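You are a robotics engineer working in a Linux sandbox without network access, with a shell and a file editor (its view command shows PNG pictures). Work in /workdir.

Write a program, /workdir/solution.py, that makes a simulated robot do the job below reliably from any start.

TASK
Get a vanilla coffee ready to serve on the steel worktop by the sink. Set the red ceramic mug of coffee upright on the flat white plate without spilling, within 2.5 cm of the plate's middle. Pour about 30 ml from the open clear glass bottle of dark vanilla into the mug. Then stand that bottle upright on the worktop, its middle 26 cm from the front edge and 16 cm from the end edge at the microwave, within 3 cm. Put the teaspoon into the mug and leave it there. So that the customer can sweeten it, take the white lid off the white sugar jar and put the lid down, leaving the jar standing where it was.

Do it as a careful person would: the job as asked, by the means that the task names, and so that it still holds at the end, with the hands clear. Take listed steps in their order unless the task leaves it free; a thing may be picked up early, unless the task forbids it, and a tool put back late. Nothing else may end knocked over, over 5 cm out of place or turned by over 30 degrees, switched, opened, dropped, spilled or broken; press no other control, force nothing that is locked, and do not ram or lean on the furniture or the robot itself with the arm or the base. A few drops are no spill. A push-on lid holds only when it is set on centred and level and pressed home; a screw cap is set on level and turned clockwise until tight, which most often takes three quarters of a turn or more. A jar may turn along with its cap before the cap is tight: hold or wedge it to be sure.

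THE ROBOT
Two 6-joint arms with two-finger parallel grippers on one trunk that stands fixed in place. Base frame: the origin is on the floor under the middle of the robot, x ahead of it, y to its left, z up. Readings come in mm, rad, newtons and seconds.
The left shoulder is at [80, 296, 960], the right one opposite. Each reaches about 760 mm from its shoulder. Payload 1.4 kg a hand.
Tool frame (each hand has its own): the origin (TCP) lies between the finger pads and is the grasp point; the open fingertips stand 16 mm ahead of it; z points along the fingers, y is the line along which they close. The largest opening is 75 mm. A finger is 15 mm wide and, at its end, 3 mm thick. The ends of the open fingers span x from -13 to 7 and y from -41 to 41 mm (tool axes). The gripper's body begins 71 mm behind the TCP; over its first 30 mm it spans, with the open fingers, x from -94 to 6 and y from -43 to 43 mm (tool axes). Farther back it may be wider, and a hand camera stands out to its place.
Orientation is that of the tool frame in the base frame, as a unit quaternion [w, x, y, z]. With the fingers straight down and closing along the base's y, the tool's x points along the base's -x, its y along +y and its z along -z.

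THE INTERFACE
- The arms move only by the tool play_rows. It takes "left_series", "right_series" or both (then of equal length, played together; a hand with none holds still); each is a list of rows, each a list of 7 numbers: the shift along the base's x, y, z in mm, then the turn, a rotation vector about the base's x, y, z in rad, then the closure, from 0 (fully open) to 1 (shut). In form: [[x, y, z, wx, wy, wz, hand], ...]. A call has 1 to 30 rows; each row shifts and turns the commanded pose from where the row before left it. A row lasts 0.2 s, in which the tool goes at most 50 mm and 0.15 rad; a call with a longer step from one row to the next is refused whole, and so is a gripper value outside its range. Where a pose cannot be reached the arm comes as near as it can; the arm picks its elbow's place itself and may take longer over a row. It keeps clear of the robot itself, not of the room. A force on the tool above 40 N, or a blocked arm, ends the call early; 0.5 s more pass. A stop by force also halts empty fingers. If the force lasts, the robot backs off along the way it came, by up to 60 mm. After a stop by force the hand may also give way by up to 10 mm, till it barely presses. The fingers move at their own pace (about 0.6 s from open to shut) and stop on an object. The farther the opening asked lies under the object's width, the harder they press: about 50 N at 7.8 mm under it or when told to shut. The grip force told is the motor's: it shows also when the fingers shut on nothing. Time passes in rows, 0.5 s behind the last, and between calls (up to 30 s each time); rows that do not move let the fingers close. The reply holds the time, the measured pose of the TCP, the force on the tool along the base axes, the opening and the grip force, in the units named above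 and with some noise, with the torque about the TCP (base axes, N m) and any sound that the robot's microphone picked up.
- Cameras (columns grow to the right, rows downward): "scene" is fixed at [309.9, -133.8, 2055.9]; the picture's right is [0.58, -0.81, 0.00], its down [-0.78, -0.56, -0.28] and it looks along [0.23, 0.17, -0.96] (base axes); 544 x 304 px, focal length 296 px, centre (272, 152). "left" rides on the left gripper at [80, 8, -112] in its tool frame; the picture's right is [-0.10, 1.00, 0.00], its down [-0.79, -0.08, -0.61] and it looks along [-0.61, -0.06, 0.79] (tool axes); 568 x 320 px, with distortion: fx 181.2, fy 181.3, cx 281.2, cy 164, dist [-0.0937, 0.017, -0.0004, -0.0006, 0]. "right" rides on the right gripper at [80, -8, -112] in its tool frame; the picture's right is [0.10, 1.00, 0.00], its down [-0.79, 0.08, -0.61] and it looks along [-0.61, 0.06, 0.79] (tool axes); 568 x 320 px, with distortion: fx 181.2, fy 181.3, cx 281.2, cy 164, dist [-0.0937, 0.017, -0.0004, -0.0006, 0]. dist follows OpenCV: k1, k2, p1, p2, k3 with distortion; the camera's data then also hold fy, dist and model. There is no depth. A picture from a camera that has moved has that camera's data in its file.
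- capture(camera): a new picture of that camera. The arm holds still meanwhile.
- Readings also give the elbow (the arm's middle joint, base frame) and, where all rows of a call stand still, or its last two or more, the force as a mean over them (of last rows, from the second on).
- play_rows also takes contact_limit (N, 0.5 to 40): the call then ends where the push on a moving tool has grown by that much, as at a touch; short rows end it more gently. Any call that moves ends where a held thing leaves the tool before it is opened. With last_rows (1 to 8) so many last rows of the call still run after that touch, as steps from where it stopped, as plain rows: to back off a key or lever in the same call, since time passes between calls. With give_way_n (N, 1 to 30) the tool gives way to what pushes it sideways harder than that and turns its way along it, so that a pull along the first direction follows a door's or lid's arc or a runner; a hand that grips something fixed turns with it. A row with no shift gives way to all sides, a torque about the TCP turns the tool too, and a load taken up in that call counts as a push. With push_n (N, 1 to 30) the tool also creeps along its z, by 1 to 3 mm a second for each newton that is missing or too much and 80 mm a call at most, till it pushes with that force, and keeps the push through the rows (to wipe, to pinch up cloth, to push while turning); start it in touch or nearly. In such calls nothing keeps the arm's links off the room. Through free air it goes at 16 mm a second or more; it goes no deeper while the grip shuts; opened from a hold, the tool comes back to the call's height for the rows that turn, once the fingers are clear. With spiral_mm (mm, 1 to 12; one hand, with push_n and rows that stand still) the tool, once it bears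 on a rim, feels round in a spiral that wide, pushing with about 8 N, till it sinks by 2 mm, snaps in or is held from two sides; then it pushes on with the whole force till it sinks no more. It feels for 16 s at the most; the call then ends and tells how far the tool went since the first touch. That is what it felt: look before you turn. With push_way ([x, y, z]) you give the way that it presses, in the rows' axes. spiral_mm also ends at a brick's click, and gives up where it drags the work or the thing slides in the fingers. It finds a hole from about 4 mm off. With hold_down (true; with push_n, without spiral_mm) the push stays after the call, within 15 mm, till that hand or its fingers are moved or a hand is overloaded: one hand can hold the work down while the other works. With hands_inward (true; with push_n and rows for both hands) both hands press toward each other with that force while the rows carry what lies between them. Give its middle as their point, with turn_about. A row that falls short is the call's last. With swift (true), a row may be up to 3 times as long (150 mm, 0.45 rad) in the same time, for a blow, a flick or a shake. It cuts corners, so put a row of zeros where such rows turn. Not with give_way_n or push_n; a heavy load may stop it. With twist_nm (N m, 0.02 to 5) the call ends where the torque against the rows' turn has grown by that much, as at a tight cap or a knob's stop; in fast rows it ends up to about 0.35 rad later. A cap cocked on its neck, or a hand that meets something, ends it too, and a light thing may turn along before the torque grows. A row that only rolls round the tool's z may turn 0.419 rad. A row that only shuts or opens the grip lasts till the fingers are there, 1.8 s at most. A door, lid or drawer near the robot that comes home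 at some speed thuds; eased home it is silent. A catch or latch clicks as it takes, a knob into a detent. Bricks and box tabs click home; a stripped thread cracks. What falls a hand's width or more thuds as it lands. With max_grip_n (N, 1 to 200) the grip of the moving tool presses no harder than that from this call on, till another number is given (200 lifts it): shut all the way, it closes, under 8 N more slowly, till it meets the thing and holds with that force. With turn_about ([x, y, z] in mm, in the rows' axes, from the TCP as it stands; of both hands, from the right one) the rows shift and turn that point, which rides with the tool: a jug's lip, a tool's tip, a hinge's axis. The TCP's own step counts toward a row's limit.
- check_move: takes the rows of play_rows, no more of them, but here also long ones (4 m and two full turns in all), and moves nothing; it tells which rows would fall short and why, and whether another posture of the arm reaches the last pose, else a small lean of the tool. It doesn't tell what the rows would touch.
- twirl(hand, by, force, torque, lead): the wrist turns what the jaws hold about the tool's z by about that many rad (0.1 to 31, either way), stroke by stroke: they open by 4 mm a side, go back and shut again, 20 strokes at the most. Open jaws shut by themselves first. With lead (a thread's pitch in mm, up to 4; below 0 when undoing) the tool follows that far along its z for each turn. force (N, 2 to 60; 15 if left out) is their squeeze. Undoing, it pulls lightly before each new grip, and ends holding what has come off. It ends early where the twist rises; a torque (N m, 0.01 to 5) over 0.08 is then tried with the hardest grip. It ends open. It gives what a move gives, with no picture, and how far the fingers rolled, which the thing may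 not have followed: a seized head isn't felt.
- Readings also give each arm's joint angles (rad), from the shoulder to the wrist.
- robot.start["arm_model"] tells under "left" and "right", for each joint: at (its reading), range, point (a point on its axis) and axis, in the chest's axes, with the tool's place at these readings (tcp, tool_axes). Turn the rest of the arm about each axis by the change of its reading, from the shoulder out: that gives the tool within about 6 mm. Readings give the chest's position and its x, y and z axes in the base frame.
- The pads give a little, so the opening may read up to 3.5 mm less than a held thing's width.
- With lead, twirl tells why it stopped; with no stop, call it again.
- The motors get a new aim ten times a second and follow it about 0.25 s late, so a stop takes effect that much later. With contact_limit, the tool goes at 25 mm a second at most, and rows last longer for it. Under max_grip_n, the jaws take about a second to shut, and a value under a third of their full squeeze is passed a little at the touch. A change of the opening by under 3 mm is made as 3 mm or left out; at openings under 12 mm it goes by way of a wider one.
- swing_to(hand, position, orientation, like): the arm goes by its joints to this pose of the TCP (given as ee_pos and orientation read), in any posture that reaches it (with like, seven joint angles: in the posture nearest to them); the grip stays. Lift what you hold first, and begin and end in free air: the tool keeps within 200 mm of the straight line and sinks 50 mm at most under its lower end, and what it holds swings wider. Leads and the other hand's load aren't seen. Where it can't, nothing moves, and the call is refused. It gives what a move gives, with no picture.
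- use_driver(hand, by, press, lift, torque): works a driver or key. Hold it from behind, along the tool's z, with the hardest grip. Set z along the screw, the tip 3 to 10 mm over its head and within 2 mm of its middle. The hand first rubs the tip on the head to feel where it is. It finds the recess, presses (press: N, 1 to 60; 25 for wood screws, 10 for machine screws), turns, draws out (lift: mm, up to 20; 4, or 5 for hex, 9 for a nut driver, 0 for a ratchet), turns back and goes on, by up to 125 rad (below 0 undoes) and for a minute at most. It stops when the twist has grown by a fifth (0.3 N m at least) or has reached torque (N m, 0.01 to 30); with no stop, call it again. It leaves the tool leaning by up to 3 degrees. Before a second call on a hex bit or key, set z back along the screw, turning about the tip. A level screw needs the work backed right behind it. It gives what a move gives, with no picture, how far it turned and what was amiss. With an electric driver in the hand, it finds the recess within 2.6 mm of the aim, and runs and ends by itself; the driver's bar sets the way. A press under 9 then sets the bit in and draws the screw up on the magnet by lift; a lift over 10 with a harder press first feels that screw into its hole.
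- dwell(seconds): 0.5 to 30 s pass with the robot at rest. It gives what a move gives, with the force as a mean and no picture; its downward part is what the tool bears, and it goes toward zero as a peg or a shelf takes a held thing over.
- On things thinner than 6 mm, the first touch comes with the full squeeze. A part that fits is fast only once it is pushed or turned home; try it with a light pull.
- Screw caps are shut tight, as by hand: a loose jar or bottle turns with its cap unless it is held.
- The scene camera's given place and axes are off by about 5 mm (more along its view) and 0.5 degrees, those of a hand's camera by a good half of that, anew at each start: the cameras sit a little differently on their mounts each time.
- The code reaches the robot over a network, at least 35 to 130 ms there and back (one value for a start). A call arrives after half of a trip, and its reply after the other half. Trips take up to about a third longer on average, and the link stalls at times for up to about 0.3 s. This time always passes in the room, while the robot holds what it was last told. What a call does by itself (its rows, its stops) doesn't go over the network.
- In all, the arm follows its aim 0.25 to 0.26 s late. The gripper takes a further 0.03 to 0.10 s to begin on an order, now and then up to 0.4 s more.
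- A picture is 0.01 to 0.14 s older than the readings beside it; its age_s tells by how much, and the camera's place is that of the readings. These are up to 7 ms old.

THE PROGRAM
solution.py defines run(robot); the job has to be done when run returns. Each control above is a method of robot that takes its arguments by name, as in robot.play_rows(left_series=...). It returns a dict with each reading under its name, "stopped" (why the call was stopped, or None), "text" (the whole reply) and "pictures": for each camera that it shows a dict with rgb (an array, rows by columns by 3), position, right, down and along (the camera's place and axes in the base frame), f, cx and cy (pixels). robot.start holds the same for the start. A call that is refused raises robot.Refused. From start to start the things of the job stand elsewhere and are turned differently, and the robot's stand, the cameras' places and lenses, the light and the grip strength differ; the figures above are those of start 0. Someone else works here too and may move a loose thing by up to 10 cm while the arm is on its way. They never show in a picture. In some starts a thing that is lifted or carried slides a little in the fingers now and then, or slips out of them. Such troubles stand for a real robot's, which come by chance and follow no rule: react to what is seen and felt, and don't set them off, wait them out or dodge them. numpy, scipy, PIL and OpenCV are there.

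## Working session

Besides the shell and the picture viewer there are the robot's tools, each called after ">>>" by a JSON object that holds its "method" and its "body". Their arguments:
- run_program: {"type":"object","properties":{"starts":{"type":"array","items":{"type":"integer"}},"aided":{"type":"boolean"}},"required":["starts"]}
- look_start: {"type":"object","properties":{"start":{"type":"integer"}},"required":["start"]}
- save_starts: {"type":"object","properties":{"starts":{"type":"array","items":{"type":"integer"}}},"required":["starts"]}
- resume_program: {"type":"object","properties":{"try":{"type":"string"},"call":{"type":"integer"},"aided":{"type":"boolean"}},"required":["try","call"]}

Start 0 reads:
time: 0.0
left_ee_pos: [299.1, 245.9, 884.5]
left_orientation: [0.001, -0.001, 1.0, 0.003]
left_contact_force: [-0.3, -0.1, 0.3]
left_ft_torque: [0.0, -0.04, -0.01]
left_opening: 75.0
left_finger_force: 0.1
left_joint angles: [0.192, 0.133, 0.0, 2.072, 0.935, 1.576, 0.192]
left_elbow: [114.0, 289.9, 1222.0]
right_ee_pos: [299.8, -243.3, 884.3]
right_orientation: [0.003, -0.004, 1.0, -0.003]
right_contact_force: [1.0, 0.4, 0.0]
right_ft_torque: [0.04, -0.01, 0.03]
right_opening: 75.0
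right_finger_force: 0.1
right_joint angles: [0.202, 0.133, 0.0, 2.072, 0.93, 1.578, 0.194]
right_elbow: [114.0, -289.0, 1221.9]
chest position: [0.1, 0.0, 960.2]
chest axes: [[1.0, 0.0, 0.0], [0.0, 1.0, 0.0], [0.0, 0.0, 1.0]]
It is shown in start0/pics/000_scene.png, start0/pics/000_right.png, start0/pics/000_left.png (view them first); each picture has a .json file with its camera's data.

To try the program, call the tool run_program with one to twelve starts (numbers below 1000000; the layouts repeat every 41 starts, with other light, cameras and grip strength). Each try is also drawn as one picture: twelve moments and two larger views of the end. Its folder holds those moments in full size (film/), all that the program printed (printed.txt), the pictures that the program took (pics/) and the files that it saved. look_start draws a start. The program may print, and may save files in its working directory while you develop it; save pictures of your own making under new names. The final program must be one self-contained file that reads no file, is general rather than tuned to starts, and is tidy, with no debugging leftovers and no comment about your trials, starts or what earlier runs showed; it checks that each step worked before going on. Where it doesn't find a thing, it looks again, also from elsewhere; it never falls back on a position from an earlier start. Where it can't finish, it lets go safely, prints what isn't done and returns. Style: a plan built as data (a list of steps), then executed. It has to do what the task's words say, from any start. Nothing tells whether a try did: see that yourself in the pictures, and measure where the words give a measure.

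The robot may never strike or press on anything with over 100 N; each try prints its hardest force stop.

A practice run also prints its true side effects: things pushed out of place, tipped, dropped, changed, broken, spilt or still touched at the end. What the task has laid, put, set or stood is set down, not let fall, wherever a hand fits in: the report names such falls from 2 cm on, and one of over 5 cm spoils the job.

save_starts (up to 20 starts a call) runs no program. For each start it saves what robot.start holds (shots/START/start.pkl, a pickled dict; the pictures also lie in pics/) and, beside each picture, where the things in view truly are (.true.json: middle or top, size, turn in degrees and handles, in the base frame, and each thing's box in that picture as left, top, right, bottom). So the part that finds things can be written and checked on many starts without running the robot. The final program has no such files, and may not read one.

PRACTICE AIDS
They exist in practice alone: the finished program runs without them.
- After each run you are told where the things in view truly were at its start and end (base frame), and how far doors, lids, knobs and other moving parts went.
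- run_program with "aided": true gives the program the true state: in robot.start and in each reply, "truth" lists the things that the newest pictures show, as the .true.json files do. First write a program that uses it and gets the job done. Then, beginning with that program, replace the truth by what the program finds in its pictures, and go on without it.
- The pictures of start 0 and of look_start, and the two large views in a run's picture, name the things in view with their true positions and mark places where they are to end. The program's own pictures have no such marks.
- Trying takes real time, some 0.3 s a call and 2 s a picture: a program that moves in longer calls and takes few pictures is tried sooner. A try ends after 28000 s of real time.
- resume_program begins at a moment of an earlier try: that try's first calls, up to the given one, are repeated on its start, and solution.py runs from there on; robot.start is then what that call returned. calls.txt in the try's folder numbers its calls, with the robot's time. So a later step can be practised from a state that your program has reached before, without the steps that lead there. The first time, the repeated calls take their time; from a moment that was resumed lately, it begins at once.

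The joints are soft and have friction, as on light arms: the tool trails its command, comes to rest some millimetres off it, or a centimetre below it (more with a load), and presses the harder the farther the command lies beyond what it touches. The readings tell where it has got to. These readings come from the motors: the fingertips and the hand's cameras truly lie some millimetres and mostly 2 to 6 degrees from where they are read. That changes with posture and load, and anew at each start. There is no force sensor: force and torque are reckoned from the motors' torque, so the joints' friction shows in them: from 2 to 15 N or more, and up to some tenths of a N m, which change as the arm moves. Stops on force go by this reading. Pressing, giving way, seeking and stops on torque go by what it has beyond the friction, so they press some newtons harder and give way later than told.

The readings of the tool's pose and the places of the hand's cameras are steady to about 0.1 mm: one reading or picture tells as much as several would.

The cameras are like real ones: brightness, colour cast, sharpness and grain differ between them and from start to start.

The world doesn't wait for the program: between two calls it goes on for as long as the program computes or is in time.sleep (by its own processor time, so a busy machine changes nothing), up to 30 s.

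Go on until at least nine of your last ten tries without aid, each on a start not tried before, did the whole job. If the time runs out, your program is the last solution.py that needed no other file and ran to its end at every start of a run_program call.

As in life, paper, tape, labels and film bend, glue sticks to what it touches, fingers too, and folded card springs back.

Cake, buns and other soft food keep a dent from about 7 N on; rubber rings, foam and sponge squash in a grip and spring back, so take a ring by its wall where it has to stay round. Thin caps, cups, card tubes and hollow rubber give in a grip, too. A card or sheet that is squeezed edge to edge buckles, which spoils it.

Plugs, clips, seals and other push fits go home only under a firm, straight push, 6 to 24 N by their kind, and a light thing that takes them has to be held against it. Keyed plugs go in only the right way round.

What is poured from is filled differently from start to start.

```bash
cd /workdir; ls -laR . | head -60; cat start0/pics/*.json
```

```text
.:
total 16
drwxr-xr-x  4 agent agent 4096 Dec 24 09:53 .
drwxr-xr-x 22 root  root  4096 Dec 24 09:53 ..
drwxr-xr-x  2 agent agent 4096 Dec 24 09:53 pics
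drwxr-xr-x  3 agent agent 4096 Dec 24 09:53 start0

./pics:
total 8
drwxr-xr-x 2 agent agent 4096 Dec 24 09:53 .
drwxr-xr-x 4 agent agent 4096 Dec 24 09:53 ..

./start0:
total 12
drwxr-xr-x 3 agent agent 4096 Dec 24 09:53 .
drwxr-xr-x 4 agent agent 4096 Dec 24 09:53 ..
drwxr-xr-x 2 agent agent 4096 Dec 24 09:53 pics

./start0/pics:
total 764
drwxr-xr-x 2 agent agent   4096 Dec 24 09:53 .
drwxr-xr-x 3 agent agent   4096 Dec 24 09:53 ..
-rw-r--r-- 1 agent agent    275 Jan  1  1970 000_left.json
-rw-r--r-- 1 agent agent 243912 Jan  1  1970 000_left.png
-rw-r--r-- 1 agent agent    276 Jan  1  1970 000_right.json
-rw-r--r-- 1 agent agent 234943 Jan  1  1970 000_right.png
-rw-r--r-- 1 agent agent    196 Jan  1  1970 000_scene.json
-rw-r--r-- 1 agent agent 277058 Jan  1  1970 000_scene.png
{"position": [218.7, 253.2, 996.1], "right": [0.0965, 0.9954, 0.0052], "down": [0.7855, -0.0795, 0.6138], "along": [0.6113, -0.0552, -0.7894], "f": 181.2, "cx": 281.2, "cy": 164.0, "fy": 181.3, "dist": [-0.0937, 0.017, -0.0004, -0.0006, 0], "model": "radial", "age_s": 0.033}{"position": [219.6, -252.2, 996.1], "right": [-0.1056, 0.9944, -0.0054], "down": [0.7819, 0.0865, 0.6174], "along": [0.6144, 0.0609, -0.7866], "f": 181.2, "cx": 281.2, "cy": 164.0, "fy": 181.3, "dist": [-0.0937, 0.017, -0.0004, -0.0006, 0], "model": "radial", "age_s": 0.023}{"position": [309.9, -133.8, 2055.9], "right": [0.5843, -0.8116, 0.0], "down": [-0.7781, -0.5602, -0.284], "along": [0.2305, 0.1659, -0.9588], "f": 296.5, "cx": 272.0, "cy": 152.0, "age_s": 0.024}
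```

View /workdir/start0/pics/000_scene.png

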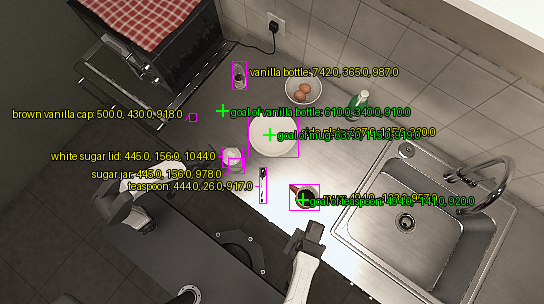

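View /workdir/start0/pics/000_right.png

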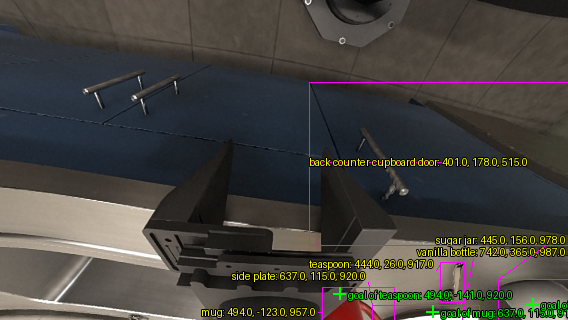

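View /workdir/start0/pics/000_left.png

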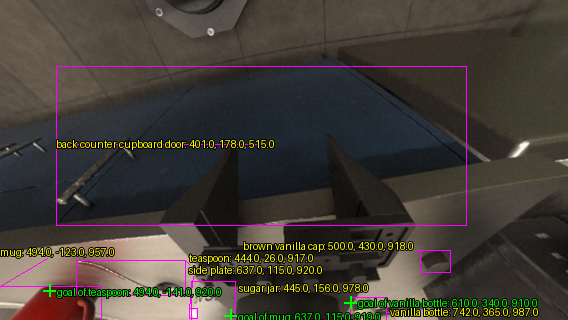

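>>> {"method": "save_starts", "body": {"starts": [0,1,2,3,4,5,6,7,8,9,10,11,12,13,14,15,16,17,18,19]}}

```text
shots/0: start.pkl, pics/000_scene.true.json, pics/000_right.true.json, pics/000_left.true.json
shots/1: start.pkl, pics/000_scene.true.json, pics/000_right.true.json, pics/000_left.true.json
shots/2: start.pkl, pics/000_scene.true.json, pics/000_right.true.json, pics/000_left.true.json
shots/3: start.pkl, pics/000_scene.true.json, pics/000_right.true.json, pics/000_left.true.json
shots/4: start.pkl, pics/000_scene.true.json, pics/000_right.true.json, pics/000_left.true.json
shots/5: start.pkl, pics/000_scene.true.json, pics/000_right.true.json, pics/000_left.true.json
shots/6: start.pkl, pics/000_scene.true.json, pics/000_right.true.json, pics/000_left.true.json
shots/7: start.pkl, pics/000_scene.true.json, pics/000_right.true.json, pics/000_left.true.json
shots/8: start.pkl, pics/000_scene.true.json, pics/000_right.true.json, pics/000_left.true.json
shots/9: start.pkl, pics/000_scene.true.json, pics/000_right.true.json, pics/000_left.true.json
shots/10: start.pkl, pics/000_scene.true.json, pics/000_right.true.json, pics/000_left.true.json
shots/11: start.pkl, pics/000_scene.true.json, pics/000_right.true.json, pics/000_left.true.json
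shots/12: start.pkl, pics/000_scene.true.json, pics/000_right.true.json, pics/000_left.true.json
shots/13: start.pkl, pics/000_scene.true.json, pics/000_right.true.json, pics/000_left.true.json
shots/14: start.pkl, pics/000_scene.true.json, pics/000_right.true.json, pics/000_left.true.json
shots/15: start.pkl, pics/000_scene.true.json, pics/000_right.true.json, pics/000_left.true.json
shots/16: start.pkl, pics/000_scene.true.json, pics/000_right.true.json, pics/000_left.true.json
shots/17: start.pkl, pics/000_scene.true.json, pics/000_right.true.json, pics/000_left.true.json
shots/18: start.pkl, pics/000_scene.true.json, pics/000_right.true.json, pics/000_left.true.json
shots/19: start.pkl, pics/000_scene.true.json, pics/000_right.true.json, pics/000_left.true.json
```

```bash
cd /workdir; ls -R shots | head -30; nproc; free -g; python3 -V; pip list 2>/dev/null
```

```text
shots:
0
1
10
11
12
13
14
15
16
17
18
19
2
3
4
5
6
7
8
9

shots/0:
pics
start.pkl

shots/0/pics:
000_left.json
000_left.png
000_left.true.json
2
               total        used        free      shared  buff/cache   available
Mem:               3           0           3           0           0           3
Swap:              0           0           0
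Python 3.13.15
```

>>> {"method": "save_starts", "body": {"starts": [20,21,22,23,24,25,26,27,28,29,30,31,32,33,34,35,36,37,38,39]}}

```text
shots/20: start.pkl, pics/000_scene.true.json, pics/000_right.true.json, pics/000_left.true.json
shots/21: start.pkl, pics/000_scene.true.json, pics/000_right.true.json, pics/000_left.true.json
shots/22: start.pkl, pics/000_scene.true.json, pics/000_right.true.json, pics/000_left.true.json
shots/23: start.pkl, pics/000_scene.true.json, pics/000_right.true.json, pics/000_left.true.json
shots/24: start.pkl, pics/000_scene.true.json, pics/000_right.true.json, pics/000_left.true.json
shots/25: start.pkl, pics/000_scene.true.json, pics/000_right.true.json, pics/000_left.true.json
shots/26: start.pkl, pics/000_scene.true.json, pics/000_right.true.json, pics/000_left.true.json
shots/27: start.pkl, pics/000_scene.true.json, pics/000_right.true.json, pics/000_left.true.json
shots/28: start.pkl, pics/000_scene.true.json, pics/000_right.true.json, pics/000_left.true.json
shots/29: start.pkl, pics/000_scene.true.json, pics/000_right.true.json, pics/000_left.true.json
shots/30: start.pkl, pics/000_scene.true.json, pics/000_right.true.json, pics/000_left.true.json
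shots/31: start.pkl, pics/000_scene.true.json, pics/000_right.true.json, pics/000_left.true.json
shots/32: start.pkl, pics/000_scene.true.json, pics/000_right.true.json, pics/000_left.true.json
shots/33: start.pkl, pics/000_scene.true.json, pics/000_right.true.json, pics/000_left.true.json
shots/34: start.pkl, pics/000_scene.true.json, pics/000_right.true.json, pics/000_left.true.json
shots/35: start.pkl, pics/000_scene.true.json, pics/000_right.true.json, pics/000_left.true.json
shots/36: start.pkl, pics/000_scene.true.json, pics/000_right.true.json, pics/000_left.true.json
shots/37: start.pkl, pics/000_scene.true.json, pics/000_right.true.json, pics/000_left.true.json
shots/38: start.pkl, pics/000_scene.true.json, pics/000_right.true.json, pics/000_left.true.json
shots/39: start.pkl, pics/000_scene.true.json, pics/000_right.true.json, pics/000_left.true.json
```

```bash
cd /workdir; cat shots/0/pics/000_scene.true.json; echo; cat shots/0/pics/000_left.true.json; echo; python3 -c "
import pickle
d=pickle.load(open('shots/0/start.pkl','rb'))
for k,v in d.items():
    if k=='pictures':
        for c,p in v.items(): print(c,{a:(b if a!='rgb' else b.shape) for a,b in p.items()})
    else: print(k,':',v)
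import numpy,scipy,cv2,PIL
print(numpy.__version__,scipy.__version__,cv2.__version__,PIL.__version__)
"; python3 -c "import matplotlib" ; python3 -c "import torch"; python3 -c "import sklearn"; python3 -c "import numba"; which gcc g++ cc; ls $(python3 -c "import site;print(site.getsitepackages()[0])")
```

```text
{"time_s": 0.0, "things": [{"name": "mug", "centre": [494.0, -123.0, 957.0], "size": [116.0, 78.0, 95.0], "yaw": 90.0, "tilt": 0, "foot_top_z": [910.0, 1005.0], "handles": [[494.0, -69.0, 965.0]], "box": [289, 184, 319, 210]}, {"name": "side plate", "centre": [637.0, 115.0, 920.0], "size": [200.0, 197.0, 20.0], "yaw": -99.0, "tilt": 0, "foot_top_z": [910.0, 930.0], "box": [248, 110, 298, 157]}, {"name": "vanilla bottle", "centre": [742.0, 365.0, 987.0], "size": [50.0, 50.0, 154.0], "yaw": -108.0, "tilt": 0, "foot_top_z": [910.0, 1064.0], "box": [232, 61, 246, 89]}, {"name": "left back counter worktop", "top": [662.0, 123.0, 910.0], "size": [747.0, 596.0], "yaw": -90.0}, {"name": "teaspoon", "centre": [444.0, 26.0, 917.0], "size": [140.0, 29.0, 14.0], "yaw": 35.0, "tilt": 0, "foot_top_z": [910.0, 924.0], "handles": [[428.0, 15.0, 917.0]], "box": [259, 167, 266, 203]}, {"name": "sugar jar", "centre": [445.0, 156.0, 978.0], "size": [64.0, 64.0, 135.0], "yaw": -84.0, "tilt": 0, "foot_top_z": [910.0, 1045.0], "box": [228, 158, 244, 173]}, {"name": "white sugar lid", "centre": [445.0, 156.0, 1044.0], "size": [67.0, 67.0, 31.0], "yaw": -84.0, "tilt": 0, "foot_top_z": [1029.0, 1060.0], "box": [222, 147, 242, 167]}, {"name": "brown vanilla cap", "centre": [500.0, 430.0, 918.0], "size": [29.0, 29.0, 16.0], "yaw": 90.0, "tilt": 0, "foot_top_z": [910.0, 926.0], "box": [189, 113, 196, 121]}, {"name": "back counter cupboard door", "centre": [401.0, 178.0, 515.0], "handles":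 [[354.0, -76.0, 756.0]], "moves": "turns", "axis": [0.0, 0.0, -1.0], "pivot": [392.0, 478.0, 514.0], "now": 0.0, "shut_open": [0.0, 94.0]}]}
{"time_s": 0.0, "things": [{"name": "mug", "centre": [494.0, -123.0, 957.0], "size": [116.0, 78.0, 95.0], "yaw": 90.0, "tilt": 0, "foot_top_z": [910.0, 1005.0], "handles": [[494.0, -69.0, 965.0]], "box": [-7, 286, 101, 335]}, {"name": "side plate", "centre": [637.0, 115.0, 920.0], "size": [200.0, 197.0, 20.0], "yaw": -99.0, "tilt": 0, "foot_top_z": [910.0, 930.0], "box": [189, 308, 197, 318]}, {"name": "vanilla bottle", "centre": [742.0, 365.0, 987.0], "size": [50.0, 50.0, 154.0], "yaw": -108.0, "tilt": 0, "foot_top_z": [910.0, 1064.0], "box": [350, 297, 386, 336]}, {"name": "left back counter worktop", "top": [662.0, 123.0, 910.0], "size": [747.0, 596.0], "yaw": -90.0}, {"name": "teaspoon", "centre": [444.0, 26.0, 917.0], "size": [140.0, 29.0, 14.0], "yaw": 35.0, "tilt": 0, "foot_top_z": [910.0, 924.0], "handles": [[428.0, 15.0, 917.0]], "box": [76, 260, 185, 295]}, {"name": "sugar jar", "centre": [445.0, 156.0, 978.0], "size": [64.0, 64.0, 135.0], "yaw": -84.0, "tilt": 0, "foot_top_z": [910.0, 1045.0], "box": [191, 281, 235, 337]}, {"name": "white sugar lid", "centre": [445.0, 156.0, 1044.0], "size": [67.0, 67.0, 31.0], "yaw": -84.0, "tilt": 0, "foot_top_z": [1029.0, 1060.0]}, {"name": "brown vanilla cap", "centre": [500.0, 430.0, 918.0], "size": [29.0, 29.0, 16.0], "yaw": 90.0, "tilt": 0, "foot_top_z": [910.0, 926.0], "box": [420, 250, 450, 272]}, {"name": "back counter cupboard door", "centre": [401.0, 178.0, 515.0], "handles": [[354.0, -76.0, 756.0]], "moves": "turns", "axis": [0.0, 0.0, -1.0], "pivot": [392.0, 478.0, 514.0], "now": 0.0, "shut_open": [0.0, 94.0], "box": [56, 66, 466, 225]}]}
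stopped : None
text : time: 0.0
left_ee_pos: [299.1, 245.9, 884.5]
left_orientation: [0.001, -0.001, 1.0, 0.003]
left_contact_force: [-0.3, -0.1, 0.3]
left_ft_torque: [0.0, -0.04, -0.01]
left_opening: 75.0
left_finger_force: 0.1
left_joint angles: [0.192, 0.133, 0.0, 2.072, 0.935, 1.576, 0.192]
left_elbow: [114.0, 289.9, 1222.0]
right_ee_pos: [299.8, -243.3, 884.3]
right_orientation: [0.003, -0.004, 1.0, -0.003]
right_contact_force: [1.0, 0.4, 0.0]
right_ft_torque: [0.04, -0.01, 0.03]
right_opening: 75.0
right_finger_force: 0.1
right_joint angles: [0.202, 0.133, 0.0, 2.072, 0.93, 1.578, 0.194]
right_elbow: [114.0, -289.0, 1221.9]
chest position: [0.1, 0.0, 960.2]
chest axes: [[1.0, 0.0, 0.0], [0.0, 1.0, 0.0], [0.0, 0.0, 1.0]]
time : 0.0
left_ee_pos : [299.1, 245.9, 884.5]
left_orientation : [0.001, -0.001, 1.0, 0.003]
left_contact_force : [-0.3, -0.1, 0.3]
left_ft_torque : [0.0, -0.04, -0.01]
left_opening : 75.0
left_finger_force : 0.1
left_joint angles : [0.192, 0.133, 0.0, 2.072, 0.935, 1.576, 0.192]
left_elbow : [114.0, 289.9, 1222.0]
right_ee_pos : [299.8, -243.3, 884.3]
right_orientation : [0.003, -0.004, 1.0, -0.003]
right_contact_force : [1.0, 0.4, 0.0]
right_ft_torque : [0.04, -0.01, 0.03]
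right_opening : 75.0
right_finger_force : 0.1
right_joint angles : [0.202, 0.133, 0.0, 2.072, 0.93, 1.578, 0.194]
right_elbow : [114.0, -289.0, 1221.9]
chest position : [0.1, 0.0, 960.2]
chest axes : [[1.0, 0.0, 0.0], [0.0, 1.0, 0.0], [0.0, 0.0, 1.0]]
scene {'position': array([ 309.9, -133.8, 2055.9]), 'right': array([ 0.5843, -0.8116,  0.    ]), 'down': array([-0.7781, -0.5602, -0.284 ]), 'along': array([ 0.2305,  0.1659, -0.9588]), 'f': 296.5, 'cx': 272.0, 'cy': 152.0, 'age_s': 0.024, 'rgb': (304, 544, 3)}
right {'position': array([ 219.6, -252.2,  996.1]), 'right': array([-0.1056,  0.9944, -0.0054]), 'down': array([0.7819, 0.0865, 0.6174]), 'along': array([ 0.6144,  0.0609, -0.7866]), 'f': 181.2, 'cx': 281.2, 'cy': 164.0, 'fy': 181.3, 'dist': array([-0.0937,  0.017 , -0.0004, -0.0006,  0.    ]), 'model': 'radial', 'age_s': 0.023, 'rgb': (320, 568, 3)}
left {'position': array([218.7, 253.2, 996.1]), 'right': array([0.0965, 0.9954, 0.0052]), 'down': array([ 0.7855, -0.0795,  0.6138]), 'along': array([ 0.6113, -0.0552, -0.7894]), 'f': 181.2, 'cx': 281.2, 'cy': 164.0, 'fy': 181.3, 'dist': array([-0.0937,  0.017 , -0.0004, -0.0006,  0.    ]), 'model': 'radial', 'age_s': 0.033, 'rgb': (320, 568, 3)}
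arm_model : {'left': {'at': [0.19146, 0.13299, 0.0, 2.07153, 0.93567, 1.57603, 0.19286], 'range': [[-2.58309, 3.01942], [-1.53589, 2.05949], [0.0, 0.0], [0.03491, 3.05433], [-1.53589, 1.53589], [0.03491, 3.10669], [-2.05949, 2.05949]], 'point': [[60.0, 300.0, -40.9], [79.6, 296.2, 0.0], [79.6, 296.2, 0.0], [114.0, 289.5, 261.7], [342.7, 245.2, 164.9], [381.6, 237.7, 91.0], [342.9, 245.3, 55.6]], 'axis': [[0.0, 0.0, -1.0], [0.1903, 0.9817, 0.0], [0.0, 0.0, 0.0], [0.1903, 0.9817, 0.0], [0.1903, 0.9817, 0.0], [0.9817, -0.1903, 0.0015], [-0.0025, -0.0048, 1.0]], 'slides': [False, False, False, False, False, False, False], 'tcp': [299.2, 245.9, -75.5], 'tool_axes': [[-1.0, -0.0014, -0.0025], [-0.0014, 1.0, 0.0048], [0.0025, 0.0048, -1.0]]}, 'right': {'at': [0.20176, 0.13299, 0.0, 2.07171, 0.93078, 1.57708, 0.19303], 'range': [[-2.58309, 3.01942], [-1.53589, 2.05949], [0.0, 0.0], [0.03491, 3.05433], [-1.53589, 1.53589], [0.03491, 3.10669], [-2.05949, 2.05949]], 'point': [[60.0, -300.0, -40.9], [79.6, -296.0, 0.0], [79.6, -296.0, 0.0], [113.9, -288.9, 261.7], [342.1, -242.3, 164.9], [381.2, -234.3, 91.1], [342.8, -242.4, 55.6]], 'axis': [[0.0, 0.0, 1.0], [-0.2005, 0.9797, 0.0], [0.0, 0.0, 0.0], [-0.2005, 0.9797, 0.0], [-0.2005, 0.9797, 0.0], [-0.9797, -0.2005, -0.0059], [0.0071, -0.0049, -1.0]], 'slides': [False, False, False, False, False, False, False], 'tcp': [299.7, -243.4, -75.7], 'tool_axes': [[-0.9999, -0.0087, -0.007], [-0.0087, 1.0, -0.005], [0.0071, -0.0049, -1.0]]}}
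2.3.5 1.16.1 4.12.0 12.3.0
OpenGL
PIL
__pycache__
absl
absl_py-2.2.2.dist-info
etils
etils-1.12.0.dist-info
fsspec
fsspec-2024.12.0.dist-info
glfw
glfw-2.10.0.dist-info
importlib_resources
importlib_resources-6.4.4.dist-info
mujoco
mujoco-3.10.0.dist-info
mujoco.libs
numpy
numpy-2.3.5.dist-info
numpy.libs
pillow-12.3.0.dist-info
pillow.libs
pyopengl-3.1.10.dist-info
scipy
scipy-1.16.1.dist-info
scipy.libs
typing_extensions-4.15.0.dist-info
typing_extensions.py
zipp
zipp-3.21.0.dist-infoTraceback (most recent call last):
  File "<string>", line 1, in <module>
    import matplotlib
ModuleNotFoundError: No module named 'matplotlib'
Traceback (most recent call last):
  File "<string>", line 1, in <module>
    import torch
ModuleNotFoundError: No module named 'torch'
Traceback (most recent call last):
  File "<string>", line 1, in <module>
    import sklearn
ModuleNotFoundError: No module named 'sklearn'
Traceback (most recent call last):
  File "<string>", line 1, in <module>
    import numba
ModuleNotFoundError: No module named 'numba'
which: no gcc in (/usr/local/sbin:/usr/local/bin:/usr/sbin:/usr/bin:/sbin:/bin)
which: no g++ in (/usr/local/sbin:/usr/local/bin:/usr/sbin:/usr/bin:/sbin:/bin)
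which: no cc in (/usr/local/sbin:/usr/local/bin:/usr/sbin:/usr/bin:/sbin:/bin)
```

>>> {"method": "save_starts", "body": {"starts": [40,41,42,43,44,45,46,47,48,49,50,51,52,53,54,55,56,57,58,59]}}

```text
shots/40: start.pkl, pics/000_scene.true.json, pics/000_right.true.json, pics/000_left.true.json
shots/41: start.pkl, pics/000_scene.true.json, pics/000_right.true.json, pics/000_left.true.json
shots/42: start.pkl, pics/000_scene.true.json, pics/000_right.true.json, pics/000_left.true.json
shots/43: start.pkl, pics/000_scene.true.json, pics/000_right.true.json, pics/000_left.true.json
shots/44: start.pkl, pics/000_scene.true.json, pics/000_right.true.json, pics/000_left.true.json
shots/45: start.pkl, pics/000_scene.true.json, pics/000_right.true.json, pics/000_left.true.json
shots/46: start.pkl, pics/000_scene.true.json, pics/000_right.true.json, pics/000_left.true.json
shots/47: start.pkl, pics/000_scene.true.json, pics/000_right.true.json, pics/000_left.true.json
shots/48: start.pkl, pics/000_scene.true.json, pics/000_right.true.json, pics/000_left.true.json
shots/49: start.pkl, pics/000_scene.true.json, pics/000_right.true.json, pics/000_left.true.json
shots/50: start.pkl, pics/000_scene.true.json, pics/000_right.true.json, pics/000_left.true.json
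shots/51: start.pkl, pics/000_scene.true.json, pics/000_right.true.json, pics/000_left.true.json
shots/52: start.pkl, pics/000_scene.true.json, pics/000_right.true.json, pics/000_left.true.json
shots/53: start.pkl, pics/000_scene.true.json, pics/000_right.true.json, pics/000_left.true.json
shots/54: start.pkl, pics/000_scene.true.json, pics/000_right.true.json, pics/000_left.true.json
shots/55: start.pkl, pics/000_scene.true.json, pics/000_right.true.json, pics/000_left.true.json
shots/56: start.pkl, pics/000_scene.true.json, pics/000_right.true.json, pics/000_left.true.json
shots/57: start.pkl, pics/000_scene.true.json, pics/000_right.true.json, pics/000_left.true.json
shots/58: start.pkl, pics/000_scene.true.json, pics/000_right.true.json, pics/000_left.true.json
shots/59: start.pkl, pics/000_scene.true.json, pics/000_right.true.json, pics/000_left.true.json
```

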